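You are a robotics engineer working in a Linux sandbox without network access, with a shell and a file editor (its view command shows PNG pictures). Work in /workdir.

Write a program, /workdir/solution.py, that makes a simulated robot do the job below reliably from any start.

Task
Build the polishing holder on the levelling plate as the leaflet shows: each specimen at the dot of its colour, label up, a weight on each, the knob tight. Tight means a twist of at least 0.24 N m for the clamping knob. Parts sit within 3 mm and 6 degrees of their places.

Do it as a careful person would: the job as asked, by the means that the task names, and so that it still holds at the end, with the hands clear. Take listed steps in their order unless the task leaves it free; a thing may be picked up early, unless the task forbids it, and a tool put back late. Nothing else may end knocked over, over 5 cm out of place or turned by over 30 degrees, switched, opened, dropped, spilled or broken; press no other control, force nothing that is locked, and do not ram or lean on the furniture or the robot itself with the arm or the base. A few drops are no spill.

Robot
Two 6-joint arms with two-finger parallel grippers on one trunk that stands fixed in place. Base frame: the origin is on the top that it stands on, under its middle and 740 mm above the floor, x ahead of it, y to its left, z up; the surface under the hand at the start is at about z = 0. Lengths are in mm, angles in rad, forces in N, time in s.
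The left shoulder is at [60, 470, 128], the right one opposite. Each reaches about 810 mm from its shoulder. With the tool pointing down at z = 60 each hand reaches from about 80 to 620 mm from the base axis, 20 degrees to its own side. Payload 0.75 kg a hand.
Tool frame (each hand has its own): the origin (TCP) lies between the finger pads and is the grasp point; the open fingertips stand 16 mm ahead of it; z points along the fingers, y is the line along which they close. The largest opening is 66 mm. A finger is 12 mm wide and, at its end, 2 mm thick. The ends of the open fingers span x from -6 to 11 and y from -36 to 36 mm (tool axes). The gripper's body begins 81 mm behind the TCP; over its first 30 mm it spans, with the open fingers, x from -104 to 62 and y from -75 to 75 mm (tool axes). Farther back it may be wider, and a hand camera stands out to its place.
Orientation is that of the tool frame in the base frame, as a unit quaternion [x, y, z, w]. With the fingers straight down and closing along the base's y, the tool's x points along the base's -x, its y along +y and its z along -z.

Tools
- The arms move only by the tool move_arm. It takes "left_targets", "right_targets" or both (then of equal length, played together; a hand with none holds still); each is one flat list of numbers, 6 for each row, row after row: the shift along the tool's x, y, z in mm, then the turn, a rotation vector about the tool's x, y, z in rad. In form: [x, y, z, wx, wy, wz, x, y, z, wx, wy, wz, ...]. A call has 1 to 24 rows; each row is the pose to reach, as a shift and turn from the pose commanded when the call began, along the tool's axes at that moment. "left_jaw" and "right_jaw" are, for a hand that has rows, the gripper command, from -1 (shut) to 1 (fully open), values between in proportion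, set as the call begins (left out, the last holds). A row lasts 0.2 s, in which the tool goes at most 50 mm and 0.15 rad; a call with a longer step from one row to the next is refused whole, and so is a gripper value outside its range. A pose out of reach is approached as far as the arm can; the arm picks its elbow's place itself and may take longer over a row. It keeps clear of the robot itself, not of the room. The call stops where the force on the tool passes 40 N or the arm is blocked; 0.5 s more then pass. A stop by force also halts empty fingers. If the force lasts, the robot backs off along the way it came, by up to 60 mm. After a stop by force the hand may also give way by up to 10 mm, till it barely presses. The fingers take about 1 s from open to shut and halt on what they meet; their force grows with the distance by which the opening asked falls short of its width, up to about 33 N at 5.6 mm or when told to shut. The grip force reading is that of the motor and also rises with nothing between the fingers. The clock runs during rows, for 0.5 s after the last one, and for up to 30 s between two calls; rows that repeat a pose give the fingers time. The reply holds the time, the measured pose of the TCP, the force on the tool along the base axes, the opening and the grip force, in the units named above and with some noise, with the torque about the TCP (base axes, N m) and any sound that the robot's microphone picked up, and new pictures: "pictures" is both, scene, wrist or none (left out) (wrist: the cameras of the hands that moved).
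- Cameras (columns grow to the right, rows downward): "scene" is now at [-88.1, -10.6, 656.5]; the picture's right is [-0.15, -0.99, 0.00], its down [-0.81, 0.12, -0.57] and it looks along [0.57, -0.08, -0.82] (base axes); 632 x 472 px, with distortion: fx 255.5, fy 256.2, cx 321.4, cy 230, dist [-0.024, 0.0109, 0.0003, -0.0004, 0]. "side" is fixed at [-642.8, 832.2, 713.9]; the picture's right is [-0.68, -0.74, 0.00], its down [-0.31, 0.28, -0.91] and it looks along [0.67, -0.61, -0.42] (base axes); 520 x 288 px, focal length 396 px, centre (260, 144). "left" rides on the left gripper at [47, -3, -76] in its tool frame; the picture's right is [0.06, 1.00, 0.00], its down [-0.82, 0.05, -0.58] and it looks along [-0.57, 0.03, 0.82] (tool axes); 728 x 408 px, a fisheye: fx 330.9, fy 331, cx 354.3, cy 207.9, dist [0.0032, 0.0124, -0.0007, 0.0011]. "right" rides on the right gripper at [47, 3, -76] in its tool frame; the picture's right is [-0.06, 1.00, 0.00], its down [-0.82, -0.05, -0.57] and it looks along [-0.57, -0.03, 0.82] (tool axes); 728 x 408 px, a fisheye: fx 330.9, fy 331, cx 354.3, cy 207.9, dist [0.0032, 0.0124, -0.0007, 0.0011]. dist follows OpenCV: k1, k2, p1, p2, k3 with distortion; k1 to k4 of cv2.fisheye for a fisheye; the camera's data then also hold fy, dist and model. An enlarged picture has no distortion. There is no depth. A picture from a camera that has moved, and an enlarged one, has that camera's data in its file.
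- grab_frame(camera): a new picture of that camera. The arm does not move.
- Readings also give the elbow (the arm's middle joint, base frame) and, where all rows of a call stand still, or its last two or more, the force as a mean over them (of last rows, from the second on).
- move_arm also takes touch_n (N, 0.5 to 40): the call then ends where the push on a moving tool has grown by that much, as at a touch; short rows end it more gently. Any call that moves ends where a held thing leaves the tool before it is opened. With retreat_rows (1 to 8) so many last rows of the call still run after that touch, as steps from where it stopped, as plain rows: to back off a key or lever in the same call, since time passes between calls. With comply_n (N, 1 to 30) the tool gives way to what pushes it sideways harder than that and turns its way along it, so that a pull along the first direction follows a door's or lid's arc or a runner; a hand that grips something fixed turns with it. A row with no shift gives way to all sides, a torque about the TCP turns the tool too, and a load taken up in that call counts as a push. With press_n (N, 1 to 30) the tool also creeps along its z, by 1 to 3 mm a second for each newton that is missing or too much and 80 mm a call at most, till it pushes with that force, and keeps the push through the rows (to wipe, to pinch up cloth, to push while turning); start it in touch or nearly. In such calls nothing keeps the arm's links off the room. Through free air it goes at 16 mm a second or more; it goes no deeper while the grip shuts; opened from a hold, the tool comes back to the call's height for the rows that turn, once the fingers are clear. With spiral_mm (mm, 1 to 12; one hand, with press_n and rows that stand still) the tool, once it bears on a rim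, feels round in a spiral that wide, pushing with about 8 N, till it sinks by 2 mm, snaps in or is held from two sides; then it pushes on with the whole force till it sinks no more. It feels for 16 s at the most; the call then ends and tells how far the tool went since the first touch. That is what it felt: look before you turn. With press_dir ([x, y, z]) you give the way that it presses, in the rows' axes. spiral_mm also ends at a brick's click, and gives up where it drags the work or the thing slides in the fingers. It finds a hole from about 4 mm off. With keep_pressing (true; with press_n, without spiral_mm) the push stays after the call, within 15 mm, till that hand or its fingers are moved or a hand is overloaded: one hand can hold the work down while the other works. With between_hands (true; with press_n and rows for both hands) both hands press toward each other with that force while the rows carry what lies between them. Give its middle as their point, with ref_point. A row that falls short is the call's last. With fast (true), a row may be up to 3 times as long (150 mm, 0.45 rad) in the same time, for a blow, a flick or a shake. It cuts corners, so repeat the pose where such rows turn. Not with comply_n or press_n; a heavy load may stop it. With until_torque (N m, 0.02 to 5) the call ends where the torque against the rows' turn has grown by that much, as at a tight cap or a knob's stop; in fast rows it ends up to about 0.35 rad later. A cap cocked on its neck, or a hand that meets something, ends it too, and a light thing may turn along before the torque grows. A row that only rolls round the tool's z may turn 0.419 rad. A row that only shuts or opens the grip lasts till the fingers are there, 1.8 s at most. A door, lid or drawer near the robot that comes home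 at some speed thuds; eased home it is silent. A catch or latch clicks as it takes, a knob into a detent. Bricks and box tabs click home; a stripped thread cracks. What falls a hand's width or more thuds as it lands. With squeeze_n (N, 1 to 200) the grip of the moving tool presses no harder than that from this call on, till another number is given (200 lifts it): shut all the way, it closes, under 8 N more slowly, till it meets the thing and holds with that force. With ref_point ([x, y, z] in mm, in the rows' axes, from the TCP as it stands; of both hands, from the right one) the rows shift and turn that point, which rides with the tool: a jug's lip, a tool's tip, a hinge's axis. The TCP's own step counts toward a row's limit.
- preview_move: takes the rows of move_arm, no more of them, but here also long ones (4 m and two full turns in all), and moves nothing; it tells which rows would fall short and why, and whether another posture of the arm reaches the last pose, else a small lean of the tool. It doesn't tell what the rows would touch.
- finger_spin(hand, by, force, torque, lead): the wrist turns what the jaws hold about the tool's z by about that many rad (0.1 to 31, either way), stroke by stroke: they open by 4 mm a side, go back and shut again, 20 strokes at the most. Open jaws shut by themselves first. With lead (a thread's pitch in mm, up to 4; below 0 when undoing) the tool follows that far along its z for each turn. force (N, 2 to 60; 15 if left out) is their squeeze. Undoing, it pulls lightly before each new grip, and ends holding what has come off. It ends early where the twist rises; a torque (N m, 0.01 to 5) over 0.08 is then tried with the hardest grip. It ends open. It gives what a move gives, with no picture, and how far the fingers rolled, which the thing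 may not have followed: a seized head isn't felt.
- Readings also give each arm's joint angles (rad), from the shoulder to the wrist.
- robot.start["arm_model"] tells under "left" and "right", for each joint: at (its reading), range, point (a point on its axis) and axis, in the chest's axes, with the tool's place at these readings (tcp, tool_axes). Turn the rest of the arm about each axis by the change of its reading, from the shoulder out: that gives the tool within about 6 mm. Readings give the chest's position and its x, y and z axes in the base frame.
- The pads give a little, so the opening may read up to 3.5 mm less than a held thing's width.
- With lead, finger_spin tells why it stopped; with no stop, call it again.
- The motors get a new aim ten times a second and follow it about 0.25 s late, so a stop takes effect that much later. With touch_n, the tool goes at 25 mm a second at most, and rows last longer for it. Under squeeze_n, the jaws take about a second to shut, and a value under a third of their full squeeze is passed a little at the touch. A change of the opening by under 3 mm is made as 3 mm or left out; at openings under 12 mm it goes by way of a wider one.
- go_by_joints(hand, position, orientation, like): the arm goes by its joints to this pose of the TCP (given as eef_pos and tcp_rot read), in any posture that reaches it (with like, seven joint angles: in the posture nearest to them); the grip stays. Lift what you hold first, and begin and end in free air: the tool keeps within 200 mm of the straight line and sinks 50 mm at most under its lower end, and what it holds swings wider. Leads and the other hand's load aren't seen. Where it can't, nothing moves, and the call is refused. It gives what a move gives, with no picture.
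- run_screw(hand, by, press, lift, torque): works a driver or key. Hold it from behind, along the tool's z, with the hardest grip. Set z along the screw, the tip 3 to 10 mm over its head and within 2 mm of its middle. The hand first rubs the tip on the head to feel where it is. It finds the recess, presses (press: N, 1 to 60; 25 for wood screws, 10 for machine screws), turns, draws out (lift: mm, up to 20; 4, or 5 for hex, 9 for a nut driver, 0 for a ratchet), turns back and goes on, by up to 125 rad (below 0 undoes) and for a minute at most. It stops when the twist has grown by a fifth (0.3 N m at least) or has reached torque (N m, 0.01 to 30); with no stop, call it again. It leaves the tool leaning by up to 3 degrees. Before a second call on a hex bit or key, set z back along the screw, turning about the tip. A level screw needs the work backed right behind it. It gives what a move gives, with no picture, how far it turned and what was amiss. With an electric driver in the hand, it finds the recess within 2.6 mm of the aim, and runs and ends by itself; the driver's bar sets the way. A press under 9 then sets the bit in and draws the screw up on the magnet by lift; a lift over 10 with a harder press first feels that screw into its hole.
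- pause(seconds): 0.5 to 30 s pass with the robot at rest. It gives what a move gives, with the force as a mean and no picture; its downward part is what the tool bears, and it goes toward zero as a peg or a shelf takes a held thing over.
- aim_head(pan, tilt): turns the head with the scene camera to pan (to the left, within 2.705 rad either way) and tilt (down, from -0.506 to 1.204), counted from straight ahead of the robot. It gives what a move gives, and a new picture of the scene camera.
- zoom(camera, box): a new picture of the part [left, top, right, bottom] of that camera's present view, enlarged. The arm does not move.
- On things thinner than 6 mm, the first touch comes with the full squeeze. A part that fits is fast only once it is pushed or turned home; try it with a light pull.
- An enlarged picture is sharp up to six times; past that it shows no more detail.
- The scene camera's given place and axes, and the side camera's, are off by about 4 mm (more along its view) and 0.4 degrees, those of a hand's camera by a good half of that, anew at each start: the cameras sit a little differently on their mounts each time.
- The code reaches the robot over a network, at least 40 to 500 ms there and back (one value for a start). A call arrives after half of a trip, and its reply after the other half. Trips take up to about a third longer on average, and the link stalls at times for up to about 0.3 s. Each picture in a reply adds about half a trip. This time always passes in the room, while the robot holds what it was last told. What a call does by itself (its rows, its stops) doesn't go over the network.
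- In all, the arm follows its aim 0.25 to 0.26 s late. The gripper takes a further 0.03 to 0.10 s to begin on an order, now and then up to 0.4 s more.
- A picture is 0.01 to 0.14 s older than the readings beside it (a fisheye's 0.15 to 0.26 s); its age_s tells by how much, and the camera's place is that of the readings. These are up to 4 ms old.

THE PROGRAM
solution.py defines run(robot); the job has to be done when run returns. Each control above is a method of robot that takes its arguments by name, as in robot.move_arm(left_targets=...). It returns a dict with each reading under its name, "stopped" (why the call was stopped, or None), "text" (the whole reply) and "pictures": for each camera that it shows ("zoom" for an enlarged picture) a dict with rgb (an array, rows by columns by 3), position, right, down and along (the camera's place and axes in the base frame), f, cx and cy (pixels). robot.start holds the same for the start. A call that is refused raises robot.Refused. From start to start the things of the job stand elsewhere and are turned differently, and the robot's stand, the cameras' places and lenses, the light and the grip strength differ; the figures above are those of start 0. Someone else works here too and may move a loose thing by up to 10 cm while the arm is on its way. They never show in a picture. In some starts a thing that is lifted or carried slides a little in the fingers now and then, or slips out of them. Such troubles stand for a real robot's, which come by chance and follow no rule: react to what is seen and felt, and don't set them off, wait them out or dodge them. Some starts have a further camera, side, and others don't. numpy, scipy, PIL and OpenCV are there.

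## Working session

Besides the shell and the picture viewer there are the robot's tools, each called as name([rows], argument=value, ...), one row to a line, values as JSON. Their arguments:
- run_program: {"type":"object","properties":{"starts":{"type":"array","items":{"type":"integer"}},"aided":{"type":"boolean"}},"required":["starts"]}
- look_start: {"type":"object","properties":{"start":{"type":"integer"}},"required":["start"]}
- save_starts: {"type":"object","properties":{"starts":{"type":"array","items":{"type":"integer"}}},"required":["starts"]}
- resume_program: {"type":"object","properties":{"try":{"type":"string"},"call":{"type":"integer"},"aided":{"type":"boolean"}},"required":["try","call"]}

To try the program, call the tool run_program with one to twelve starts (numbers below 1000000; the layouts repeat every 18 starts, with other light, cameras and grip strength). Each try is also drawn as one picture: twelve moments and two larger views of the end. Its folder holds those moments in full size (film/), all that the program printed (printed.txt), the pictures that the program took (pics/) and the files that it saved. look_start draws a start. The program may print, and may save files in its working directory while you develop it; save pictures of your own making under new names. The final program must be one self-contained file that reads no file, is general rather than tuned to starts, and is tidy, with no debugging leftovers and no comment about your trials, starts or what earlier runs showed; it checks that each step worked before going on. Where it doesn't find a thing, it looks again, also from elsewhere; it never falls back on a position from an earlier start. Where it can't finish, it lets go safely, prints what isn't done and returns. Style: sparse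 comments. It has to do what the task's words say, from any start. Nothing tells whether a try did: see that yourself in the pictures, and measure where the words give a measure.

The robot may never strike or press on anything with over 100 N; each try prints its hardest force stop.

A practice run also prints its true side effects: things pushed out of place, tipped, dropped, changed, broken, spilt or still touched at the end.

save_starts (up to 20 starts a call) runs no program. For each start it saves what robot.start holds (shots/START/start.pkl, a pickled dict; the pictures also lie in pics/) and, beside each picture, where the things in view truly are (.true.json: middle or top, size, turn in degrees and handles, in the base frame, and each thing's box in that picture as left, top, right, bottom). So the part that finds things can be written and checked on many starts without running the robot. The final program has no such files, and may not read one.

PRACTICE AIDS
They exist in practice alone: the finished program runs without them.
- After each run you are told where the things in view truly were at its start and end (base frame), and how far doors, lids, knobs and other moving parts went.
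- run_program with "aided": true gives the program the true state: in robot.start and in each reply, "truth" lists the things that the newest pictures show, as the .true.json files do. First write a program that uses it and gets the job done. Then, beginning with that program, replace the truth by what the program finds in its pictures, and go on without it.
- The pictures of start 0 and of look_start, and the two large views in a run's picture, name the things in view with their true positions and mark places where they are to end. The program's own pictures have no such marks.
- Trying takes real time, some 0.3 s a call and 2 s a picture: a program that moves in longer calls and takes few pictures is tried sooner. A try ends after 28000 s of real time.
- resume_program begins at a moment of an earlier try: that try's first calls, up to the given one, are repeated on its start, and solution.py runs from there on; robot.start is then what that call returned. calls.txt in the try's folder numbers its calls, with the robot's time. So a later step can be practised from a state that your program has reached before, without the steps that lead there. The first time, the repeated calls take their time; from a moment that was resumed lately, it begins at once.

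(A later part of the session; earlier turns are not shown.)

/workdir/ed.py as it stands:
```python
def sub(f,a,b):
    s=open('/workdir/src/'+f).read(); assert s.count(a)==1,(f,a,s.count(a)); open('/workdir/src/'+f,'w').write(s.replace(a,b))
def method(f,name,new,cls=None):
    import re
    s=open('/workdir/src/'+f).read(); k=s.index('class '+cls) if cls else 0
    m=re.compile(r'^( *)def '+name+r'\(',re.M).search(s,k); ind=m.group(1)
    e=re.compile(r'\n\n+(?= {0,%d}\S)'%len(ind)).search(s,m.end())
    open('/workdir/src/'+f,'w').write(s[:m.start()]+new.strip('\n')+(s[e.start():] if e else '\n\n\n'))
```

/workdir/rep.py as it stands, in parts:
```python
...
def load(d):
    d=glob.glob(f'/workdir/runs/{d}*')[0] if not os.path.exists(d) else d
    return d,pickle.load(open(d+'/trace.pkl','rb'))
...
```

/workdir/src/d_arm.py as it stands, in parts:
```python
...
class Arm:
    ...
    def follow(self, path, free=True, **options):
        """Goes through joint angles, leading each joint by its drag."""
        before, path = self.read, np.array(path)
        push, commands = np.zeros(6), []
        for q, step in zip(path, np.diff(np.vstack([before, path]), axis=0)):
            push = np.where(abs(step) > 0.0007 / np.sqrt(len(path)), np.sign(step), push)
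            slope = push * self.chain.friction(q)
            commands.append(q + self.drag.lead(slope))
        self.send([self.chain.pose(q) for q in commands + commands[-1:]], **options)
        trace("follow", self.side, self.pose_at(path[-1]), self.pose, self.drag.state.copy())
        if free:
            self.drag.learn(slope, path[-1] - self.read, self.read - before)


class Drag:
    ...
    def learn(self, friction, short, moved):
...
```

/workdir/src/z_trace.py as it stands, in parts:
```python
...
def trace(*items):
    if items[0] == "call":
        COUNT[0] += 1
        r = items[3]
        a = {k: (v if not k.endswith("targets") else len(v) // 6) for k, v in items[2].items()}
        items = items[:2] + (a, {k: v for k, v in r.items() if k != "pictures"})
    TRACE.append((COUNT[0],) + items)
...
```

```bash
cd /workdir; export OMP_NUM_THREADS=1; cat rep.py; cat > k12.py <<'E'
from rep import *
np.set_printoptions(precision=1,suppress=True,linewidth=200)
d,T=load(sys.argv[1]); a,b=map(int,sys.argv[2:4])
for t in T:
    if a<=t[0]<=b and t[1]=='follow':
        print(t[0],t[2],'goal',t[3][:3,3],'miss',(t[4]-t[3])[:3,3],'sag',t[5][:,0]*1000,'mult',t[5][:,1])
E
python3 k12.py 024_start121 240 290
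```

```text
# rep.py RUN [kinds...] : compact log of a try
from dev import *
def load(d):
    d=glob.glob(f'/workdir/runs/{d}*')[0] if not os.path.exists(d) else d
    return d,pickle.load(open(d+'/trace.pkl','rb'))
def zooms(d,T):
    files=sorted(glob.glob(d+'/pics/*_zoom.png'),key=lambda f:int(os.path.basename(f).split('_')[0]))
    calls=[t[0] for t in T if t[1]=='call' and t[2]=='zoom']
    return dict(zip(calls[::-1],files[::-1]))
def f6(e): return f'{np.round(e[:3],1)}{np.round(np.degrees(e[3:]),1)}'.replace('  ',' ')
def line(t):
    n,k,*a=t
    if k=='plan': return f'PLAN {a[0]} {a[1]} lean {a[2]} cost {a[3]:.1f}/{a[4]:.1f} final {a[5][2]}'
    if k=='take': return f'take {np.round(local_to(a[1],a[2][:3,3]),1)}'
    if k=='sight': return f'sight {f6(a[0])} s{a[1]:.2f}'+(f' hold {np.round(a[2][:3,3],1)} ax {np.round(a[2][:3,2],3)}' if a[2] is not None else '')
    if k=='lined': return f'lined {np.round(a[0],1)} {np.degrees(a[1]):.1f}'
    if k=='lower': return f'lower {a[0]:.0f} {np.round(a[1],1)}'
    if k=='check': return f'CHECK {a[0]} {np.round(a[1],1)} s{a[2]:.2f}'
    if k=='trouble': return 'TROUBLE '+a[0]
    if k=='knob': return f'knob {np.round(a[0],1)} s{a[1]:.2f} tw {a[2]:.2f}'
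    if k=='twist': return f'twist {a[0]:.2f} idle {a[1]:.2f} at {a[2]:.2f}'
    if k=='travel': return f'travel {a[0]} room {a[1]:.0f} h{a[2]}'
    if k=='follow': return f'follow {f6(difference(a[2],a[1]))}'
    if k=='fit': return f'fit {a[0]} #{a[1]} {a[3]} {a[4][:3,3].round(1)} t{np.degrees(tilt(a[4])):.1f} s{a[5]:.2f}'
    if k=='survey': return 'survey '+' '.join(f'{m[:3]}{None if p is None else np.r_[p[:2,3],np.degrees(tilt(p))].round().astype(int).tolist()}' for m,p in a[0])
    if k=='call': return f"call {a[0]} {a[1]} {a[2].get('stopped') or ''}"
    return f'{k} {a}'
if __name__=='__main__':
    d,T=load(sys.argv[1]); args=sys.argv[2:]; rng=[int(a) for a in args if a.isdigit()]+[0,99999][sum(a.isdigit() for a in args):]
    kinds=[a for a in args if not a.isdigit()] or 'plan take sight lined lower check trouble knob twist plate'.split()
    for t in T:
        if rng[0]<=t[0]<=rng[1] and (t[1] in kinds or 'all' in kinds or t[1]=='fit' and '@'+t[2] in kinds): print(t[0],line(t))
240 left goal [272.8 -11.1 109.9] miss [-0.3  1.  -7.8] sag [ -1.4 -23.9  -2.2   2.2  -6.3   1. ] mult [1.  0.7 1.2 1.  1.2 1. ]
241 left goal [272.8 -11.1 109.9] miss [ 0.5  0.9 -3.3] sag [ -0.9 -26.   -7.2   1.3  -1.6   1. ] mult [1.  0.8 1.2 1.  1.2 1. ]
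242 left goal [272.8 -11.1 109.9] miss [-0.  -0.6  1. ] sag [ -0.2 -26.8  -9.    1.4  -0.6   1. ] mult [1.  0.8 1.3 1.  1.3 1. ]
243 left goal [272.8 -11.1 109.9] miss [-0.2  0.3 -3. ] sag [ -0.4 -27.2  -7.3   1.4  -1.9   1. ] mult [1.  0.8 1.2 1.  1.2 1. ]
244 left goal [272.8 -11.1 100.9] miss [-0.7  0.6  1.1] sag [ -0.4 -27.1  -9.3   1.4   0.4   1. ] mult [1.  0.8 1.1 1.  1.  1. ]
245 left goal [272.8 -11.1  96.9] miss [-0.5  0.6  0.9] sag [ -0.4 -27.1  -9.3   1.4   0.4   1. ] mult [1.  0.8 1.1 1.  1.  1. ]
246 left goal [272.8 -11.1  92.9] miss [-0.2 -0.3  4.2] sag [ -0.4 -27.1  -9.3   1.4   0.4   1. ] mult [1.  0.8 1.1 1.  1.  1. ]
247 left goal [272.8 -11.1  88.9] miss [-0.4 -0.3  2.6] sag [ -0.4 -27.1  -9.3   1.4   0.4   1. ] mult [1.  0.8 1.1 1.  1.  1. ]
248 left goal [272.8 -11.1  84.9] miss [-0.8  0.4 -0.4] sag [ -0.4 -27.1  -9.3   1.4   0.4   1. ] mult [1.  0.8 1.1 1.  1.  1. ]
249 left goal [272.8 -11.1  80.9] miss [-0.6  0.5  2.2] sag [ -0.4 -27.1  -9.3   1.4   0.4   1. ] mult [1.  0.8 1.1 1.  1.  1. ]
251 left goal [273.1 -11.6 132.9] miss [ 1.3 -0.4  0.8] sag [ -0.4 -27.1  -9.3   1.4   0.4   1. ] mult [1.  0.8 1.1 1.  1.  1. ]
252 left goal [300. 470. 298.] miss [-2.8 -4.   5.9] sag [ -0.4 -27.6  -6.4   1.4   1.2   1. ] mult [1.  0.8 1.1 1.  1.  1. ]
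254 left goal [334.1 395.1  86.9] miss [-0.5  4.7 -0.4] sag [-19.7 -13.3   0.5   3.5  -3.7 -17.4] mult [1.  0.8 1.2 1.  1.  0.9]
256 left goal [326.6 389.2  47.3] miss [ 1.   1.3 -0.6] sag [-2.9 -9.6 -4.9  3.1 -3.  -7.6] mult [1.1 0.9 1.1 1.  1.  0.9]
258 left goal [326.4 385.4  24.3] miss [-1.1  0.4  0.1] sag [  4.7 -11.8  -4.4  -1.2  -1.9   1.3] mult [1.1 0.8 1.1 1.  1.  0.9]
260 left goal [326.4 385.2  71.3] miss [ 0.5  0.1 -0.4] sag [  3.6 -11.1  -4.8   1.6  -3.8   1.2] mult [1.1 0.9 1.1 1.  1.  0.9]
261 left goal [275.1  -9.4 131.5] miss [ 0.2 -0.4 -4.8] sag [  4.  -11.8  -5.6   1.5  -0.2   8.4] mult [1.1 0.9 1.2 1.  1.1 0.9]
263 left goal [274.9  -8.4 117.4] miss [ -0.4  -0.8 -10.3] sag [  4.2 -22.7  -0.9   1.2  -3.1  10.6] mult [1.1 0.8 1.1 1.  1.1 0.9]
265 left goal [274.8  -8.5 117.5] miss [-2.1  1.9  4. ] sag [  4.2 -30.   -5.3   1.4   4.1   6.5] mult [1.1 0.8 1.1 1.  0.9 1.2]
266 left goal [274.8  -8.5 117.5] miss [-1.4  0.6  4.8] sag [  2.4 -24.3  -8.8   1.8   3.3   5.4] mult [1.1 0.6 1.1 1.  0.8 1.1]
267 left goal [274.8  -8.5 117.5] miss [-0.7  0.5  3.6] sag [  1.2 -21.3 -10.    2.1   3.    4.4] mult [1.2 0.7 1.2 1.  0.8 1.2]
268 left goal [274.8  -8.5 117.5] miss [ 0.3 -0.3  3.3] sag [  0.7 -19.5 -10.8   2.3   3.    3.9] mult [1.2 0.7 1.2 1.1 0.8 1.2]
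269 left goal [274.8  -8.5 117.5] miss [ 0.5 -0.3  0.8] sag [  0.7 -18.  -11.5   2.3   3.    4.1] mult [1.2 0.8 1.2 1.1 0.8 1.2]
270 left goal [274.8  -8.5 108.5] miss [ 0.2 -0.5  4.4] sag [  0.7 -18.8  -9.6   2.3   0.5   4.1] mult [1.2 0.8 1.1 1.1 0.7 1.2]
271 left goal [274.8  -8.5 104.5] miss [ 0.  -0.5  8.3] sag [  0.7 -18.8  -9.6   2.3   0.5   4.1] mult [1.2 0.8 1.1 1.1 0.7 1.2]
272 left goal [274.8  -8.5 117.5] miss [ 0.5 -1.4 -0.1] sag [  0.7 -18.8  -9.6   2.3   0.5   4.1] mult [1.2 0.8 1.1 1.1 0.7 1.2]
274 left goal [274.6  -8.6 118.5] miss [-0.9 -0.6 -3.7] sag [  0.7 -19.1  -9.2   1.7   1.6   4.3] mult [1.2 0.7 1.1 1.1 0.8 1.2]
275 left goal [274.6  -8.6 118.5] miss [-0.2 -0.2 -2.4] sag [ -0.7 -21.6  -8.5   2.    1.2   2. ] mult [1.1 0.9 1.2 1.1 0.8 1.4]
276 left goal [274.6  -8.6 109.5] miss [-1.   0.8  3.3] sag [ -1.1 -22.6  -8.3   2.3   1.2   0.5] mult [1.2 0.9 1.2 1.1 0.8 1.4]
277 left goal [274.6  -8.6 105.5] miss [-0.  -0.2  2.2] sag [ -1.1 -22.6  -8.3   2.3   1.2   0.5] mult [1.2 0.9 1.2 1.1 0.8 1.4]
278 left goal [274.6  -8.6 105.2] miss [-0.  -0.2  2.6] sag [ -1.1 -22.6  -8.3   2.3   1.2   0.5] mult [1.2 0.9 1.2 1.1 0.8 1.4]
280 left goal [274.4  -8.6 152.6] miss [ 0.8 -0.2  1.6] sag [ -1.1 -22.6  -8.3   2.3   1.2   0.5] mult [1.2 0.9 1.2 1.1 0.8 1.4]
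282 left goal [300. 470. 298.] miss [-1.6 -1.2  1.4] sag [ -1.1 -21.   -6.2   2.3   1.7   0.7] mult [1.2 0.9 1.2 1.1 0.8 1.4]
283 right goal [272.9  -8.8 135.5] miss [ 3.1 -3.1 -9.4] sag [-14.8  -6.4  -5.1   5.4   3.5 -12.4] mult [1.  1.1 0.6 0.5 0.7 0.9]
286 right goal [272.9  -8.8 106.8] miss [ 1.8 -0.6 -3.6] sag [ -3.6 -23.5  -4.4  -2.1  -4.4  -0.1] mult [1.  1.1 0.6 0.5 0.7 0.9]
287 right goal [272.9  -8.8 106.8] miss [ 1.3 -0.9  2.1] sag [ -2.4 -26.1  -6.1   0.9  -1.4  -0.8] mult [1.  1.1 0.6 0.4 0.7 0.9]
288 right goal [272.9  -8.8 106.8] miss [0.9 1.1 1.2] sag [ -1.5 -24.   -6.7   2.1  -1.3   1. ] mult [1.  1.  0.6 0.5 0.7 0.7]
```

```bash
cd /workdir; export OMP_NUM_THREADS=1; cat > k13.py <<'E'
from rep import *
from collections import defaultdict
np.set_printoptions(precision=1,suppress=True,linewidth=200)
D=defaultdict(list)
for d in sorted(sum((glob.glob(f'runs/{a}*') for a in sys.argv[1:]),[])):
    d,T=load(d); E=[t for t in T if t[1] in('follow','sight','lined','lower','take','plan','travel')]
    name=None
    for i,t in enumerate(E):
        if t[1]=='take':
            name=t[2].split()[-1] if 'disc' not in t[2] else t[2]
            j=i-1; F=[]
            while E[j][1]=='follow' and len(F)<9: F.insert(0,E[j]); j-=1
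            for k,f in enumerate(F[:4]): D['take',k].append((f[4]-f[3])[2,3])
        if t[1]=='lined':
            j=i-1; F=[]
            while E[j][1]!='sight': 
                if E[j][1]=='follow': F.insert(0,E[j])
                j-=1
            g=E[j-1]
            if E[j-2][1]=='sight':
                D[name,'travel'].append((E[j-3][4]-E[j-3][3])[2,3]); D[name,'glide'].append((g[4]-g[3])[2,3])
                D['all','glide',g[2]].append((g[4]-g[3])[2,3])
            D[name,'corr']+=[(f[4]-f[3])[2,3] for f in F]
for k in sorted(D,key=str): print(k,len(D[k]),np.percentile(D[k],[0,2,10,50,90,98,100]))
E
python3 k13.py 022 023 024; grep -n "Kind(" -B1 -A3 src/*.py | head -70
```

```text
('all', 'glide', 'left') 107 [-10.3  -9.3  -6.3  -2.6   0.5   2.1   3.9]
('all', 'glide', 'right') 331 [-13.3  -7.5  -3.4  -0.4   1.    2.2   5.1]
('guide disc', 'corr') 121 [-9.8 -9.2 -5.3 -1.1  0.4  1.8  2.3]
('guide disc', 'glide') 27 [-9.4 -9.  -8.2 -4.2 -1.5 -0.8 -0.8]
('guide disc', 'travel') 27 [-3.3 -3.1 -1.2  2.9  8.   9.8 10.3]
('knob', 'corr') 134 [-4.6 -3.4 -1.2  0.2  1.6  3.7  4.8]
('knob', 'glide') 27 [-10.3  -8.9  -6.2  -2.3   0.3   1.1   1.7]
('knob', 'travel') 27 [-10.6 -10.2  -8.9  -6.4  -2.    3.2   4.8]
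('ring', 'corr') 84 [-3.7 -2.4 -1.3  0.1  1.4  2.7  3.4]
('ring', 'glide') 27 [-10.3  -8.2  -5.   -1.2   1.6   2.7   3.3]
('ring', 'travel') 27 [-10.5 -10.4  -9.7  -7.5  -4.5  -3.   -2.5]
('specimen disc', 'corr') 71 [-8.2 -7.1 -4.  -0.8  1.3  2.1  3.2]
('specimen disc', 'glide') 28 [-6.4 -6.2 -4.8 -2.3  2.2  4.9  5.1]
('specimen disc', 'travel') 28 [-6.4 -6.1 -4.9 -1.   3.2  4.2  4.5]
('specimen', 'corr') 545 [-12.   -4.9  -1.9  -0.2   1.4   2.7   4.3]
('specimen', 'glide') 168 [-13.3  -8.4  -4.   -0.6   0.5   2.    2.3]
('specimen', 'travel') 168 [-12.3 -11.3  -9.4  -4.1  -1.    1.    8. ]
('take', 0) 461 [-5.1 -2.7 -1.5 -0.1  1.2  2.   2.7]
('take', 1) 461 [-2.9 -1.6 -0.8  0.1  1.1  1.9  4.5]
('take', 2) 163 [-2.6 -1.5 -0.8  0.1  1.1  2.   2.6]
('take', 3) 24 [-1.6 -1.5 -0.8  0.2  1.3  1.5  1.5]
('weight', 'corr') 511 [-5.5 -3.  -1.6 -0.1  1.3  2.6  3.5]
('weight', 'glide') 161 [-7.4 -6.3 -2.8 -0.2  1.2  2.1  3.9]
('weight', 'travel') 161 [-11.2  -7.3  -5.6  -2.2   0.4   2.6   3.3]
src/e_bench.py-23-
src/e_bench.py:24:SPECIMEN_DISC = Kind("specimen disc", DISC, "white", 32, (7, 7), 12, 57, 85)
src/e_bench.py:25:SPACER_RING = Kind("spacer ring", RING, "orange", 34, (3, -3), 30, 33, 60)
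src/e_bench.py:26:GUIDE_DISC = Kind("guide disc", GUIDE, "tan", 32, (6, 6), 47, 21, 50)
src/e_bench.py:27:CLAMPING_KNOB = Kind("clamping knob", KNOB, "black", 34, (1, 1), 74.5, 5.3, 25)
src/e_bench.py:28:LOAD_WEIGHT = Kind("load weight", WEIGHT, "yellow", 24, (12, 6), 47, 20, 62)
src/e_bench.py:29:SPECIMENS = [Kind(colour + " specimen", SPECIMEN, colour, 32, (7.5, -5), 12, 10, 40)
src/e_bench.py-30-             for colour in ("green", "black", "yellow", "red", "blue", "white")]
src/e_bench.py-31-DOT_COLOURS = {"green": (60, 165, 95), "black": (45, 48, 52), "yellow": (215, 195, 50),
src/e_bench.py-32-               "red": (185, 60, 58), "blue": (55, 90, 200), "white": (220, 225, 225)}
```

```bash
cd /workdir; export OMP_NUM_THREADS=1; cat src/z_trace.py | head -70; cat build.py; cat > /tmp/e.py <<'E'
import sys; sys.path.insert(0,'/workdir')
from ed import *
sub('d_arm.py','''        if free:
            self.drag.learn(''','''        trace("drag", self.side, before, path[-1], commands[-1], self.read, push, self.part and self.part.kind.name, self.hold, free, path[-min(3, len(path)):], len(path))
        if free:
            self.drag.learn(''')
E
python3 /tmp/e.py; python3 build.py
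```

```text
import pickle, traceback, time, io, copy
TRACE = []
STATES = {}
COUNT = [0]
NAMES = {id(globals()[n]): n for n in "PLATE DISC GUIDE SPECIMEN RING KNOB WEIGHT RACK".split()}
def trace(*items):
    if items[0] == "call":
        COUNT[0] += 1
        r = items[3]
        a = {k: (v if not k.endswith("targets") else len(v) // 6) for k, v in items[2].items()}
        items = items[:2] + (a, {k: v for k, v in r.items() if k != "pictures"})
    TRACE.append((COUNT[0],) + items)
_match, _init = match, View.__init__
def match(view, shape, guesses, reach, slack, others=(), colour=None):
    fit = _match(view, shape, guesses, reach, slack, others, colour)
    import sys
    f = sys._getframe(1)
    while f.f_code.co_name in ("locate", "attempt", "<listcomp>"): f = f.f_back
    trace("fit", f.f_code.co_name, view.number, view.pose, NAMES.get(id(shape.members[0][0] if isinstance(shape, Group) else shape)) or 2 * shape.sides[1][0][1], fit.pose.copy(), fit.support,
          [(NAMES[id(s)], p) for s, p in others if id(s) in NAMES])
    return fit
def _numbered(self, *a, **k):
    self.number = COUNT[0]
    _init(self, *a, **k)
View.__init__ = _numbered
def _shared():
    d = {n: v for n, v in globals().items() if isinstance(v, (type, Kind, Shape, Block)) and not n.startswith("_")}
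    d.update({k.name: k for k in SPECIMENS})
    return d
def dump_state(job):
    ids = {id(v): n for n, v in _shared().items()}
    ids[id(job.link.robot)] = "robot"
    if job.head.picture: ids[id(job.head.picture["rgb"])] = "rgb"
    out = io.BytesIO()
    p = pickle.Pickler(out); p.persistent_id = lambda o: ids.get(id(o)); p.dump(job)
    STATES[COUNT[0]] = out.getvalue()
def load_state(data, robot):
    d = dict(_shared(), robot=robot, rgb=np.zeros((472, 632, 3), np.uint8))
    u = pickle.Unpickler(io.BytesIO(data)); u.persistent_load = d.get
    return u.load()
def _saving(name):
    plain = getattr(Job, name)
    def method(self):
        dump_state(self); trace("state", name)
        return plain(self)
    setattr(Job, name, method)
_saving("step"); _saving("recover")
RESUME = None
def run(robot):
    try:
        if RESUME:
            COUNT[0] = RESUME[0]
            job = load_state(RESUME[1], robot)
            if RESUME[2] == "recover": job.recover()
        else:
            job = Job(robot)
        job.run()
    except BaseException:
        print(traceback.format_exc()[-900:] if not RESUME else traceback.format_exc()[-200:])
    pickle.dump(TRACE, open("trace.pkl", "wb"))
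    pickle.dump(STATES, open("states.pkl", "wb"))
import glob,sys,re
parts=[open(f).read() for f in sorted(glob.glob('/workdir/src/[a-y]_*.py'))]
src=''.join(parts)
if len(sys.argv)>1 and sys.argv[1]=='final':
    src=re.sub(r'^\s*trace\(.*\n','',src,flags=re.M).rstrip()+'\n'
else:
    src+=open('/workdir/src/z_trace.py').read()
    for f in sys.argv[1:]: src+=open(f).read()
open('/workdir/solution.py','w').write(src)
```

run_program(starts=[198,199,200,201,203,205,206,208,210,211,213,214])

```text
start 198: the program ran to its end; ended at 986 s after 544 calls; force stops 2, the hardest at 40 N; side effects: none; picture: runs/033_start198/film.png
truly, at the start (base frame, mm): specimen disc middle [253.0, 95.0, 20.0], turned -90.0 degrees; guide disc middle [476.0, 194.0, 19.0], turned -10.0 degrees; spacer ring middle [187.0, 243.0, 14.0], turned 102.0 degrees; green specimen middle [241.0, -344.0, 20.0], turned -94.0 degrees; load weight middle [320.0, -270.0, 32.0], turned -90.0 degrees; black specimen middle [66.0, -125.0, 12.0], turned -125.0 degrees; load weight middle [320.0, -340.0, 32.0], turned -90.0 degrees; yellow specimen middle [94.0, -267.0, 12.0], turned -125.0 degrees; load weight middle [309.0, -462.0, 31.0], turned -19.0 degrees; red specimen middle [229.0, -463.0, 20.0], turned 69.0 degrees; load weight middle [369.0, -244.0, 32.0], turned 12.0 degrees; blue specimen middle [175.0, -323.0, 20.0], turned -101.0 degrees; load weight middle [380.0, -340.0, 32.0], turned -90.0 degrees; white specimen middle [258.0, -270.0, 20.0], turned -90.0 degrees; load weight middle [348.0, -408.0, 31.0], turned -169.0 degrees; clamping knob middle [291.0, 262.0, 17.0], turned 83.0 degrees
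truly, at the end (base frame, mm): specimen disc middle [270.0, -110.0, 32.0], turned -149.0 degrees; guide disc middle [270.0, -110.0, 67.0], turned -30.0 degrees; spacer ring middle [270.0, -111.0, 50.0], turned -18.0 degrees; green specimen middle [270.0, -166.0, 32.0], turned -65.0 degrees; load weight middle [270.0, -167.0, 67.0], turned -63.0 degrees; black specimen middle [319.0, -138.0, 32.0], turned -112.0 degrees; load weight middle [319.0, -83.0, 67.0], turned 31.0 degrees; yellow specimen middle [319.0, -81.0, 32.0], turned -48.0 degrees; load weight middle [221.0, -139.0, 67.0], turned 37.0 degrees; red specimen middle [270.0, -54.0, 32.0], turned -2.0 degrees; load weight middle [222.0, -83.0, 67.0], turned 7.0 degrees; blue specimen middle [221.0, -83.0, 32.0], turned -116.0 degrees; load weight middle [319.0, -139.0, 67.0], turned -34.0 degrees; white specimen middle [222.0, -139.0, 32.0], turned -68.0 degrees; load weight middle [270.0, -54.0, 67.0], turned 150.0 degrees; clamping knob middle [270.0, -110.0, 87.0], turned 174.0 degrees
Trouble: the right arm stopped: stopped in row 5 (right hand): the force on the tool passed its limit at 40 N (the readings are from after the stop); the commanded pose is now the measured one
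The holder is built.

start 199: the program ran to its end; ended at 805 s after 477 calls; force stops 0; side effects: none; picture: runs/033_start199/film.png
truly, at the start (base frame, mm): specimen disc middle [253.0, 95.0, 20.0], turned -90.0 degrees; guide disc middle [447.0, 237.0, 19.0], turned 128.0 degrees; spacer ring middle [209.0, 257.0, 14.0], turned 81.0 degrees; green specimen middle [258.0, -340.0, 20.0], turned -90.0 degrees; load weight middle [320.0, -270.0, 32.0], turned -90.0 degrees; black specimen middle [99.0, -234.0, 12.0], turned -4.0 degrees; load weight middle [320.0, -340.0, 32.0], turned -90.0 degrees; yellow specimen middle [242.0, -469.0, 20.0], turned -132.0 degrees; load weight middle [320.0, -410.0, 32.0], turned -90.0 degrees; red specimen middle [258.0, -410.0, 20.0], turned -90.0 degrees; load weight middle [397.0, -162.0, 31.0], turned 177.0 degrees; blue specimen middle [151.0, -355.0, 16.0], turned 152.0 degrees; load weight middle [418.0, -337.0, 31.0], turned -19.0 degrees; white specimen middle [258.0, -270.0, 20.0], turned -90.0 degrees; load weight middle [380.0, -410.0, 32.0], turned -90.0 degrees; clamping knob middle [294.0, 237.0, 17.0], turned -139.0 degrees
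truly, at the end (base frame, mm): specimen disc middle [270.0, -111.0, 32.0], turned -91.0 degrees; guide disc middle [270.0, -110.0, 67.0], turned 150.0 degrees; spacer ring middle [270.0, -110.0, 50.0], turned -77.0 degrees; green specimen middle [269.0, -167.0, 32.0], turned -58.0 degrees; load weight middle [221.0, -82.0, 67.0], turned -92.0 degrees; black specimen middle [318.0, -139.0, 32.0], turned 11.0 degrees; load weight middle [319.0, -82.0, 67.0], turned 24.0 degrees; yellow specimen middle [319.0, -83.0, 32.0], turned 15.0 degrees; load weight middle [269.0, -54.0, 67.0], turned -137.0 degrees; red specimen middle [270.0, -54.0, 32.0], turned -160.0 degrees; load weight middle [269.0, -167.0, 67.0], turned -178.0 degrees; blue specimen middle [222.0, -82.0, 32.0], turned 109.0 degrees; load weight middle [221.0, -138.0, 67.0], turned 18.0 degrees; white specimen middle [220.0, -138.0, 32.0], turned -63.0 degrees; load weight middle [318.0, -138.0, 67.0], turned -25.0 degrees; clamping knob middle [270.0, -110.0, 87.0], turned 25.0 degrees
The holder is built.

start 200: the program ran to its end; ended at 960 s after 541 calls; force stops 0; side effects: none; picture: runs/033_start200/film.png
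truly, at the start (base frame, mm): specimen disc middle [210.0, 189.0, 20.0], turned -92.0 degrees; guide disc middle [435.0, 311.0, 19.0], turned -120.0 degrees; spacer ring middle [213.0, 349.0, 14.0], turned 31.0 degrees; green specimen middle [225.0, -238.0, 20.0], turned -168.0 degrees; load weight middle [320.0, -170.0, 32.0], turned -90.0 degrees; black specimen middle [118.0, -156.0, 12.0], turned 150.0 degrees; load weight middle [320.0, -240.0, 32.0], turned -90.0 degrees; yellow specimen middle [205.0, -383.0, 20.0], turned 104.0 degrees; load weight middle [320.0, -310.0, 32.0], turned -90.0 degrees; red specimen middle [295.0, -377.0, 20.0], turned -88.0 degrees; load weight middle [380.0, -170.0, 32.0], turned -90.0 degrees; blue specimen middle [88.0, -244.0, 12.0], turned 32.0 degrees; load weight middle [462.0, -264.0, 31.0], turned -57.0 degrees; white specimen middle [274.0, -161.0, 20.0], turned 75.0 degrees; load weight middle [360.0, -386.0, 31.0], turned -114.0 degrees; clamping knob middle [274.0, 380.0, 14.0], turned 136.0 degrees
truly, at the end (base frame, mm): specimen disc middle [270.0, -10.0, 32.0], turned -150.0 degrees; guide disc middle [270.0, -10.0, 67.0], turned -150.0 degrees; spacer ring middle [270.0, -11.0, 50.0], turned -10.0 degrees; green specimen middle [269.0, -67.0, 32.0], turned -164.0 degrees; load weight middle [221.0, 17.0, 67.0], turned -95.0 degrees; black specimen middle [318.0, -39.0, 32.0], turned -178.0 degrees; load weight middle [221.0, -39.0, 67.0], turned -49.0 degrees; yellow specimen middle [318.0, 17.0, 32.0], turned -157.0 degrees; load weight middle [319.0, 18.0, 67.0], turned 45.0 degrees; red specimen middle [270.0, 46.0, 32.0], turned 169.0 degrees; load weight middle [319.0, -39.0, 67.0], turned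 -55.0 degrees; blue specimen middle [221.0, 19.0, 32.0], turned -25.0 degrees; load weight middle [270.0, 45.0, 67.0], turned -11.0 degrees; white specimen middle [221.0, -38.0, 32.0], turned 131.0 degrees; load weight middle [270.0, -66.0, 67.0], turned -64.0 degrees; clamping knob middle [270.0, -10.0, 87.0], turned -108.0 degrees
Trouble: the specimen disc is not where it was
Trouble: the left arm stopped: stopped in row 7 (left hand): the held thing left the tool; the commanded pose is now the measured one
Trouble: the right arm stopped: stopped in row 6 (right hand): the held thing left the tool; the commanded pose is now the measured one
The holder is built.

start 201: the program ran to its end; ended at 972 s after 487 calls; force stops 0; side effects: none; picture: runs/033_start201/film.png
truly, at the start (base frame, mm): specimen disc middle [213.0, 145.0, 20.0], turned 167.0 degrees; guide disc middle [494.0, 270.0, 18.0], turned 147.0 degrees; spacer ring middle [230.0, 295.0, 14.0], turned 163.0 degrees; green specimen middle [263.0, -282.0, 20.0], turned 92.0 degrees; load weight middle [320.0, -220.0, 32.0], turned -90.0 degrees; black specimen middle [177.0, -190.0, 20.0], turned -58.0 degrees; load weight middle [320.0, -290.0, 32.0], turned -90.0 degrees; yellow specimen middle [209.0, -340.0, 20.0], turned -17.0 degrees; load weight middle [311.0, -431.0, 31.0], turned 16.0 degrees; red specimen middle [261.0, -404.0, 20.0], turned -143.0 degrees; load weight middle [460.0, -247.0, 31.0], turned 159.0 degrees; blue specimen middle [189.0, -271.0, 20.0], turned 12.0 degrees; load weight middle [380.0, -290.0, 32.0], turned -90.0 degrees; white specimen middle [258.0, -220.0, 20.0], turned -90.0 degrees; load weight middle [460.0, -355.0, 31.0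], turned -127.0 degrees; clamping knob middle [339.0, 181.0, 17.0], turned -78.0 degrees
truly, at the end (base frame, mm): specimen disc middle [270.0, -61.0, 32.0], turned 150.0 degrees; guide disc middle [270.0, -61.0, 67.0], turned 90.0 degrees; spacer ring middle [271.0, -61.0, 50.0], turned 89.0 degrees; green specimen middle [270.0, -117.0, 32.0], turned 106.0 degrees; load weight middle [270.0, -4.0, 67.0], turned -158.0 degrees; black specimen middle [319.0, -89.0, 32.0], turned -30.0 degrees; load weight middle [221.0, -33.0, 67.0], turned -83.0 degrees; yellow specimen middle [319.0, -33.0, 32.0], turned 89.0 degrees; load weight middle [319.0, -33.0, 67.0], turned 147.0 degrees; red specimen middle [270.0, -4.0, 32.0], turned 121.0 degrees; load weight middle [270.0, -117.0, 67.0], turned 175.0 degrees; blue specimen middle [221.0, -33.0, 32.0], turned -19.0 degrees; load weight middle [319.0, -88.0, 67.0], turned -41.0 degrees; white specimen middle [222.0, -88.0, 32.0], turned -63.0 degrees; load weight middle [222.0, -89.0, 67.0], turned -68.0 degrees; clamping knob middle [270.0, -60.0, 87.0], turned -115.0 degrees
The holder is built.

start 203: the program ran to its end; ended at 844 s after 516 calls; force stops 0; side effects: none; picture: runs/033_start203/film.png
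truly, at the start (base frame, mm): specimen disc middle [210.0, 197.0, 20.0], turned 103.0 degrees; guide disc middle [402.0, 327.0, 19.0], turned 109.0 degrees; spacer ring middle [191.0, 361.0, 14.0], turned 153.0 degrees; green specimen middle [254.0, -259.0, 20.0], turned -19.0 degrees; load weight middle [320.0, -170.0, 32.0], turned -90.0 degrees; black specimen middle [170.0, -170.0, 20.0], turned 57.0 degrees; load weight middle [320.0, -240.0, 32.0], turned -90.0 degrees; yellow specimen middle [176.0, -386.0, 20.0], turned 15.0 degrees; load weight middle [330.0, -358.0, 31.0], turned -141.0 degrees; red specimen middle [225.0, -342.0, 20.0], turned -88.0 degrees; load weight middle [408.0, -192.0, 31.0], turned 63.0 degrees; blue specimen middle [154.0, -261.0, 17.0], turned 54.0 degrees; load weight middle [442.0, -287.0, 31.0], turned -31.0 degrees; white specimen middle [258.0, -170.0, 20.0], turned -90.0 degrees; load weight middle [399.0, -370.0, 31.0], turned -80.0 degrees; clamping knob middle [277.0, 376.0, 15.0], turned 58.0 degrees
truly, at the end (base frame, mm): specimen disc middle [270.0, -11.0, 32.0], turned 90.0 degrees; guide disc middle [270.0, -10.0, 67.0], turned 89.0 degrees; spacer ring middle [270.0, -11.0, 50.0], turned 155.0 degrees; green specimen middle [270.0, -67.0, 32.0], turned 1.0 degrees; load weight middle [319.0, 18.0, 67.0], turned 67.0 degrees; black specimen middle [318.0, -38.0, 32.0], turned 88.0 degrees; load weight middle [270.0, 47.0, 67.0], turned 179.0 degrees; yellow specimen middle [319.0, 18.0, 32.0], turned 146.0 degrees; load weight middle [318.0, -39.0, 67.0], turned -78.0 degrees; red specimen middle [270.0, 45.0, 32.0], turned -171.0 degrees; load weight middle [221.0, 18.0, 67.0], turned 60.0 degrees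; blue specimen middle [221.0, 18.0, 32.0], turned 39.0 degrees; load weight middle [270.0, -66.0, 67.0], turned -8.0 degrees; white specimen middle [221.0, -39.0, 32.0], turned -49.0 degrees; load weight middle [221.0, -38.0, 67.0], turned -18.0 degrees; clamping knob middle [270.0, -10.0, 87.0], turned -97.0 degrees
The holder is built.

start 205: the program ran to its end; ended at 993 s after 533 calls; force stops 0; side effects: none; picture: runs/033_start205/film.png
truly, at the start (base frame, mm): specimen disc middle [212.0, 253.0, 20.0], turned 180.0 degrees; guide disc middle [471.0, 367.0, 19.0], turned 71.0 degrees; spacer ring middle [237.0, 426.0, 12.0], turned -98.0 degrees; green specimen middle [258.0, -190.0, 20.0], turned -90.0 degrees; load weight middle [320.0, -120.0, 32.0], turned -90.0 degrees; black specimen middle [188.0, -168.0, 20.0], turned 162.0 degrees; load weight middle [320.0, -190.0, 32.0], turned -90.0 degrees; yellow specimen middle [154.0, -305.0, 17.0], turned -52.0 degrees; load weight middle [331.0, -336.0, 31.0], turned -138.0 degrees; red specimen middle [216.0, -351.0, 17.0], turned -60.0 degrees; load weight middle [359.0, -86.0, 31.0], turned 92.0 degrees; blue specimen middle [46.0, -169.0, 12.0], turned -76.0 degrees; load weight middle [432.0, -228.0, 31.0], turned -9.0 degrees; white specimen middle [258.0, -120.0, 20.0], turned -90.0 degrees; load weight middle [427.0, -306.0, 31.0], turned 25.0 degrees; clamping knob middle [285.0, 375.0, 17.0], turned -90.0 degrees
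truly, at the end (base frame, mm): specimen disc middle [270.0, 40.0, 32.0], turned 148.0 degrees; guide disc middle [270.0, 40.0, 67.0], turned 30.0 degrees; spacer ring middle [271.0, 39.0, 50.0], turned -164.0 degrees; green specimen middle [268.0, -16.0, 32.0], turned -78.0 degrees; load weight middle [318.0, 67.0, 67.0], turned 114.0 degrees; black specimen middle [318.0, 11.0, 32.0], turned -162.0 degrees; load weight middle [318.0, 11.0, 67.0], turned -64.0 degrees; yellow specimen middle [320.0, 67.0, 32.0], turned 145.0 degrees; load weight middle [271.0, 96.0, 67.0], turned 131.0 degrees; red specimen middle [272.0, 96.0, 32.0], turned 119.0 degrees; load weight middle [221.0, 68.0, 67.0], turned 86.0 degrees; blue specimen middle [222.0, 70.0, 32.0], turned -97.0 degrees; load weight middle [270.0, -17.0, 67.0], turned 21.0 degrees; white specimen middle [221.0, 13.0, 32.0], turned -69.0 degrees; load weight middle [222.0, 12.0, 67.0], turned 74.0 degrees; clamping knob middle [270.0, 40.0, 87.0], turned -139.0 degrees
Trouble: the spacer ring has moved
The holder is built.

start 206: the program ran to its end; ended at 799 s after 474 calls; force stops 0; side effects: none; picture: runs/033_start206/film.png
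truly, at the start (base frame, mm): specimen disc middle [253.0, 245.0, 20.0], turned -90.0 degrees; guide disc middle [403.0, 338.0, 19.0], turned -90.0 degrees; spacer ring middle [109.0, 287.0, 6.0], turned -122.0 degrees; green specimen middle [258.0, -190.0, 20.0], turned -90.0 degrees; load weight middle [320.0, -120.0, 32.0], turned -90.0 degrees; black specimen middle [143.0, -162.0, 12.0], turned -85.0 degrees; load weight middle [320.0, -190.0, 32.0], turned -90.0 degrees; yellow specimen middle [45.0, -247.0, 12.0], turned -47.0 degrees; load weight middle [320.0, -260.0, 32.0], turned -90.0 degrees; red specimen middle [287.0, -311.0, 20.0], turned -66.0 degrees; load weight middle [434.0, -121.0, 31.0], turned -135.0 degrees; blue specimen middle [203.0, -235.0, 20.0], turned -141.0 degrees; load weight middle [399.0, -209.0, 32.0], turned -72.0 degrees; white specimen middle [258.0, -120.0, 20.0], turned -90.0 degrees; load weight middle [400.0, -351.0, 23.0], turned 176.0 degrees; clamping knob middle [285.0, 375.0, 17.0], turned -90.0 degrees
truly, at the end (base frame, mm): specimen disc middle [270.0, 40.0, 32.0], turned -90.0 degrees; guide disc middle [270.0, 40.0, 67.0], turned -150.0 degrees; spacer ring middle [270.0, 39.0, 50.0], turned -117.0 degrees; green specimen middle [269.0, -17.0, 32.0], turned -80.0 degrees; load weight middle [271.0, 96.0, 67.0], turned 69.0 degrees; black specimen middle [319.0, 12.0, 32.0], turned -59.0 degrees; load weight middle [319.0, 68.0, 67.0], turned 67.0 degrees; yellow specimen middle [319.0, 68.0, 32.0], turned 68.0 degrees; load weight middle [318.0, 12.0, 67.0], turned -48.0 degrees; red specimen middle [271.0, 96.0, 32.0], turned 152.0 degrees; load weight middle [222.0, 12.0, 67.0], turned -114.0 degrees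; blue specimen middle [222.0, 69.0, 32.0], turned -140.0 degrees; load weight middle [270.0, -17.0, 67.0], turned -44.0 degrees; white specimen middle [221.0, 12.0, 32.0], turned -65.0 degrees; load weight middle [222.0, 68.0, 67.0], turned -179.0 degrees; clamping knob middle [270.0, 40.0, 87.0], turned -146.0 degrees
The holder is built.

start 208: the program ran to its end; ended at 999 s after 493 calls; force stops 0; side effects: none; picture: runs/033_start208/film.png
truly, at the start (base frame, mm): specimen disc middle [253.0, 95.0, 20.0], turned -90.0 degrees; guide disc middle [459.0, 187.0, 19.0], turned 94.0 degrees; spacer ring middle [335.0, 281.0, 11.0], turned -98.0 degrees; green specimen middle [258.0, -340.0, 20.0], turned -90.0 degrees; load weight middle [280.0, -293.0, 20.0], turned 143.0 degrees; black specimen middle [41.0, -133.0, 12.0], turned -146.0 degrees; load weight middle [320.0, -340.0, 32.0], turned -90.0 degrees; yellow specimen middle [14.0, -284.0, 12.0], turned 163.0 degrees; load weight middle [294.0, -393.0, 31.0], turned 48.0 degrees; red specimen middle [276.0, -463.0, 20.0], turned -55.0 degrees; load weight middle [408.0, -213.0, 31.0], turned 71.0 degrees; blue specimen middle [190.0, -290.0, 20.0], turned 98.0 degrees; load weight middle [380.0, -340.0, 32.0], turned -90.0 degrees; white specimen middle [252.0, -269.0, 20.0], turned -91.0 degrees; load weight middle [422.0, -405.0, 31.0], turned 109.0 degrees; clamping knob middle [261.0, 257.0, 17.0], turned -44.0 degrees
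truly, at the end (base frame, mm): specimen disc middle [270.0, -110.0, 32.0], turned -90.0 degrees; guide disc middle [270.0, -110.0, 67.0], turned 90.0 degrees; spacer ring middle [270.0, -110.0, 50.0], turned 127.0 degrees; green specimen middle [270.0, -166.0, 32.0], turned -70.0 degrees; load weight middle [318.0, -83.0, 67.0], turned 87.0 degrees; black specimen middle [319.0, -138.0, 32.0], turned -107.0 degrees; load weight middle [221.0, -83.0, 67.0], turned -68.0 degrees; yellow specimen middle [319.0, -81.0, 32.0], turned -143.0 degrees; load weight middle [270.0, -55.0, 67.0], turned 18.0 degrees; red specimen middle [271.0, -53.0, 32.0], turned -115.0 degrees; load weight middle [270.0, -167.0, 67.0], turned 87.0 degrees; blue specimen middle [221.0, -82.0, 32.0], turned 72.0 degrees; load weight middle [318.0, -139.0, 67.0], turned -39.0 degrees; white specimen middle [222.0, -137.0, 32.0], turned -23.0 degrees; load weight middle [221.0, -138.0, 67.0], turned 165.0 degrees; clamping knob middle [270.0, -110.0, 87.0], turned 116.0 degrees
The holder is built.

start 210: the program ran to its end; ended at 858 s after 509 calls; force stops 0; side effects: none; picture: runs/033_start210/film.png
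truly, at the start (base frame, mm): specimen disc middle [253.0, 195.0, 20.0], turned -90.0 degrees; guide disc middle [403.0, 288.0, 19.0], turned -90.0 degrees; spacer ring middle [6.0, 266.0, 6.0], turned -121.0 degrees; green specimen middle [219.0, -245.0, 20.0], turned 52.0 degrees; load weight middle [320.0, -170.0, 32.0], turned -90.0 degrees; black specimen middle [122.0, -115.0, 12.0], turned -69.0 degrees; load weight middle [320.0, -240.0, 32.0], turned -90.0 degrees; yellow specimen middle [47.0, -271.0, 12.0], turned -173.0 degrees; load weight middle [286.0, -356.0, 31.0], turned 168.0 degrees; red specimen middle [216.0, -336.0, 20.0], turned -72.0 degrees; load weight middle [498.0, -161.0, 12.0], turned -158.0 degrees; blue specimen middle [36.0, -81.0, 12.0], turned 100.0 degrees; load weight middle [380.0, -240.0, 32.0], turned -90.0 degrees; white specimen middle [202.0, -174.0, 20.0], turned 152.0 degrees; load weight middle [380.0, -310.0, 32.0], turned -90.0 degrees; clamping knob middle [283.0, 367.0, 17.0], turned -148.0 degrees
truly, at the end (base frame, mm): specimen disc middle [270.0, -10.0, 32.0], turned -90.0 degrees; guide disc middle [270.0, -10.0, 67.0], turned -150.0 degrees; spacer ring middle [270.0, -11.0, 50.0], turned -62.0 degrees; green specimen middle [269.0, -66.0, 32.0], turned 64.0 degrees; load weight middle [270.0, 46.0, 67.0], turned 141.0 degrees; black specimen middle [318.0, -39.0, 32.0], turned -42.0 degrees; load weight middle [319.0, 18.0, 67.0], turned 61.0 degrees; yellow specimen middle [319.0, 17.0, 32.0], turned -104.0 degrees; load weight middle [221.0, 18.0, 67.0], turned -167.0 degrees; red specimen middle [270.0, 45.0, 32.0], turned 146.0 degrees; load weight middle [318.0, -38.0, 67.0], turned 10.0 degrees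; blue specimen middle [221.0, 18.0, 32.0], turned 125.0 degrees; load weight middle [270.0, -66.0, 67.0], turned -59.0 degrees; white specimen middle [221.0, -38.0, 32.0], turned 178.0 degrees; load weight middle [221.0, -37.0, 67.0], turned -67.0 degrees; clamping knob middle [270.0, -10.0, 87.0], turned 178.0 degrees
The holder is built.

start 211: the program ran to its end; ended at 1073 s after 549 calls; force stops 0; side effects: none; picture: runs/033_start211/film.png
truly, at the start (base frame, mm): specimen disc middle [253.0, 195.0, 20.0], turned -90.0 degrees; guide disc middle [470.0, 328.0, 19.0], turned -82.0 degrees; spacer ring middle [94.0, 192.0, 6.0], turned -91.0 degrees; green specimen middle [258.0, -240.0, 20.0], turned -90.0 degrees; load weight middle [320.0, -170.0, 32.0], turned -90.0 degrees; black specimen middle [41.0, -115.0, 12.0], turned -70.0 degrees; load weight middle [320.0, -240.0, 32.0], turned -90.0 degrees; yellow specimen middle [236.0, -361.0, 20.0], turned 169.0 degrees; load weight middle [314.0, -352.0, 31.0], turned -178.0 degrees; red specimen middle [258.0, -310.0, 20.0], turned -90.0 degrees; load weight middle [371.0, -85.0, 31.0], turned 173.0 degrees; blue specimen middle [48.0, -309.0, 12.0], turned 94.0 degrees; load weight middle [380.0, -240.0, 32.0], turned -90.0 degrees; white specimen middle [258.0, -170.0, 20.0], turned -90.0 degrees; load weight middle [512.0, -314.0, 12.0], turned -46.0 degrees; clamping knob middle [324.0, 382.0, 13.0], turned -126.0 degrees
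truly, at the end (base frame, mm): specimen disc middle [270.0, -10.0, 32.0], turned -90.0 degrees; guide disc middle [270.0, -10.0, 67.0], turned -150.0 degrees; spacer ring middle [270.0, -10.0, 50.0], turned -60.0 degrees; green specimen middle [270.0, -66.0, 32.0], turned -62.0 degrees; load weight middle [270.0, 47.0, 67.0], turned 127.0 degrees; black specimen middle [319.0, -38.0, 32.0], turned -43.0 degrees; load weight middle [319.0, 18.0, 67.0], turned 57.0 degrees; yellow specimen middle [319.0, 18.0, 32.0], turned -68.0 degrees; load weight middle [221.0, -38.0, 67.0], turned -138.0 degrees; red specimen middle [270.0, 46.0, 32.0], turned 146.0 degrees; load weight middle [318.0, -38.0, 67.0], turned 72.0 degrees; blue specimen middle [222.0, 18.0, 32.0], turned 33.0 degrees; load weight middle [221.0, 18.0, 67.0], turned -89.0 degrees; white specimen middle [222.0, -39.0, 32.0], turned -71.0 degrees; load weight middle [270.0, -66.0, 67.0], turned 139.0 degrees; clamping knob middle [270.0, -10.0, 87.0], turned -24.0 degrees
Trouble: the right arm stopped: stopped in row 8 (right hand): the held thing left the tool; the commanded pose is now the measured one
Trouble: the right arm stopped: stopped in row 7 (right hand): the held thing left the tool; the commanded pose is now the measured one
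The holder is built.

start 213: the program ran to its end; ended at 932 s after 531 calls; force stops 0; side effects: none; picture: runs/033_start213/film.png
truly, at the start (base frame, mm): specimen disc middle [253.0, 195.0, 20.0], turned -90.0 degrees; guide disc middle [461.0, 364.0, 19.0], turned -112.0 degrees; spacer ring middle [93.0, 147.0, 6.0], turned -21.0 degrees; green specimen middle [216.0, -241.0, 20.0], turned 54.0 degrees; load weight middle [344.0, -96.0, 33.0], turned 15.0 degrees; black specimen middle [66.0, -56.0, 12.0], turned 174.0 degrees; load weight middle [320.0, -240.0, 32.0], turned -90.0 degrees; yellow specimen middle [99.0, -291.0, 12.0], turned -73.0 degrees; load weight middle [320.0, -310.0, 32.0], turned -90.0 degrees; red specimen middle [189.0, -342.0, 20.0], turned 9.0 degrees; load weight middle [472.0, -137.0, 20.0], turned -23.0 degrees; blue specimen middle [55.0, -165.0, 12.0], turned -175.0 degrees; load weight middle [380.0, -240.0, 32.0], turned -90.0 degrees; white specimen middle [258.0, -170.0, 20.0], turned -90.0 degrees; load weight middle [380.0, -310.0, 32.0], turned -90.0 degrees; clamping knob middle [296.0, 349.0, 17.0], turned 67.0 degrees
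truly, at the end (base frame, mm): specimen disc middle [292.0, 19.0, 32.0], turned -77.0 degrees; guide disc middle [293.0, 20.0, 67.0], turned -137.0 degrees; spacer ring middle [293.0, 19.0, 50.0], turned 10.0 degrees; green specimen middle [305.0, -35.0, 32.0], turned 77.0 degrees; load weight middle [346.0, 3.0, 67.0], turned -156.0 degrees; black specimen middle [346.0, 3.0, 32.0], turned -33.0 degrees; load weight middle [334.0, 58.0, 67.0], turned 87.0 degrees; yellow specimen middle [334.0, 58.0, 32.0], turned 12.0 degrees; load weight middle [305.0, -35.0, 67.0], turned -61.0 degrees; red specimen middle [280.0, 74.0, 32.0], turned -109.0 degrees; load weight middle [251.0, -19.0, 67.0], turned 143.0 degrees; blue specimen middle [239.0, 36.0, 32.0], turned 141.0 degrees; load weight middle [239.0, 37.0, 67.0], turned -69.0 degrees; white specimen middle [251.0, -18.0, 32.0], turned -39.0 degrees; load weight middle [281.0, 75.0, 67.0], turned -179.0 degrees; clamping knob middle [292.0, 20.0, 87.0], turned 40.0 degrees
Trouble: the holder is not where it was
The holder is built.

start 214: the program ran to its end; ended at 1002 s after 495 calls; force stops 0; side effects: none; picture: runs/033_start214/film.png
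truly, at the start (base frame, mm): specimen disc middle [163.0, 201.0, 20.0], turned 77.0 degrees; guide disc middle [389.0, 220.0, 19.0], turned -6.0 degrees; spacer ring middle [205.0, 374.0, 13.0], turned 175.0 degrees; green specimen middle [258.0, -240.0, 20.0], turned -90.0 degrees; load weight middle [320.0, -170.0, 32.0], turned -90.0 degrees; black specimen middle [168.0, -184.0, 20.0], turned 32.0 degrees; load weight middle [320.0, -240.0, 32.0], turned -90.0 degrees; yellow specimen middle [192.0, -354.0, 20.0], turned -177.0 degrees; load weight middle [289.0, -402.0, 23.0], turned -14.0 degrees; red specimen middle [258.0, -310.0, 20.0], turned -90.0 degrees; load weight middle [423.0, -225.0, 31.0], turned -168.0 degrees; blue specimen middle [202.0, -277.0, 20.0], turned -61.0 degrees; load weight middle [426.0, -285.0, 31.0], turned 82.0 degrees; white specimen middle [261.0, -144.0, 20.0], turned -60.0 degrees; load weight middle [355.0, -367.0, 31.0], turned 129.0 degrees; clamping knob middle [283.0, 350.0, 17.0], turned 2.0 degrees
truly, at the end (base frame, mm): specimen disc middle [270.0, -10.0, 32.0], turned 90.0 degrees; guide disc middle [270.0, -10.0, 67.0], turned -30.0 degrees; spacer ring middle [270.0, -10.0, 50.0], turned -81.0 degrees; green specimen middle [270.0, -66.0, 32.0], turned -93.0 degrees; load weight middle [270.0, 47.0, 67.0], turned 134.0 degrees; black specimen middle [319.0, -37.0, 32.0], turned 76.0 degrees; load weight middle [318.0, 18.0, 67.0], turned 75.0 degrees; yellow specimen middle [319.0, 18.0, 32.0], turned -55.0 degrees; load weight middle [221.0, 18.0, 67.0], turned 8.0 degrees; red specimen middle [270.0, 46.0, 32.0], turned 131.0 degrees; load weight middle [221.0, -38.0, 67.0], turned -137.0 degrees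; blue specimen middle [221.0, 17.0, 32.0], turned -82.0 degrees; load weight middle [270.0, -66.0, 67.0], turned 103.0 degrees; white specimen middle [222.0, -38.0, 32.0], turned -50.0 degrees; load weight middle [319.0, -37.0, 67.0], turned -177.0 degrees; clamping knob middle [270.0, -10.0, 87.0], turned -40.0 degrees
Trouble: the fingers missed the green specimen
The holder is built.
```

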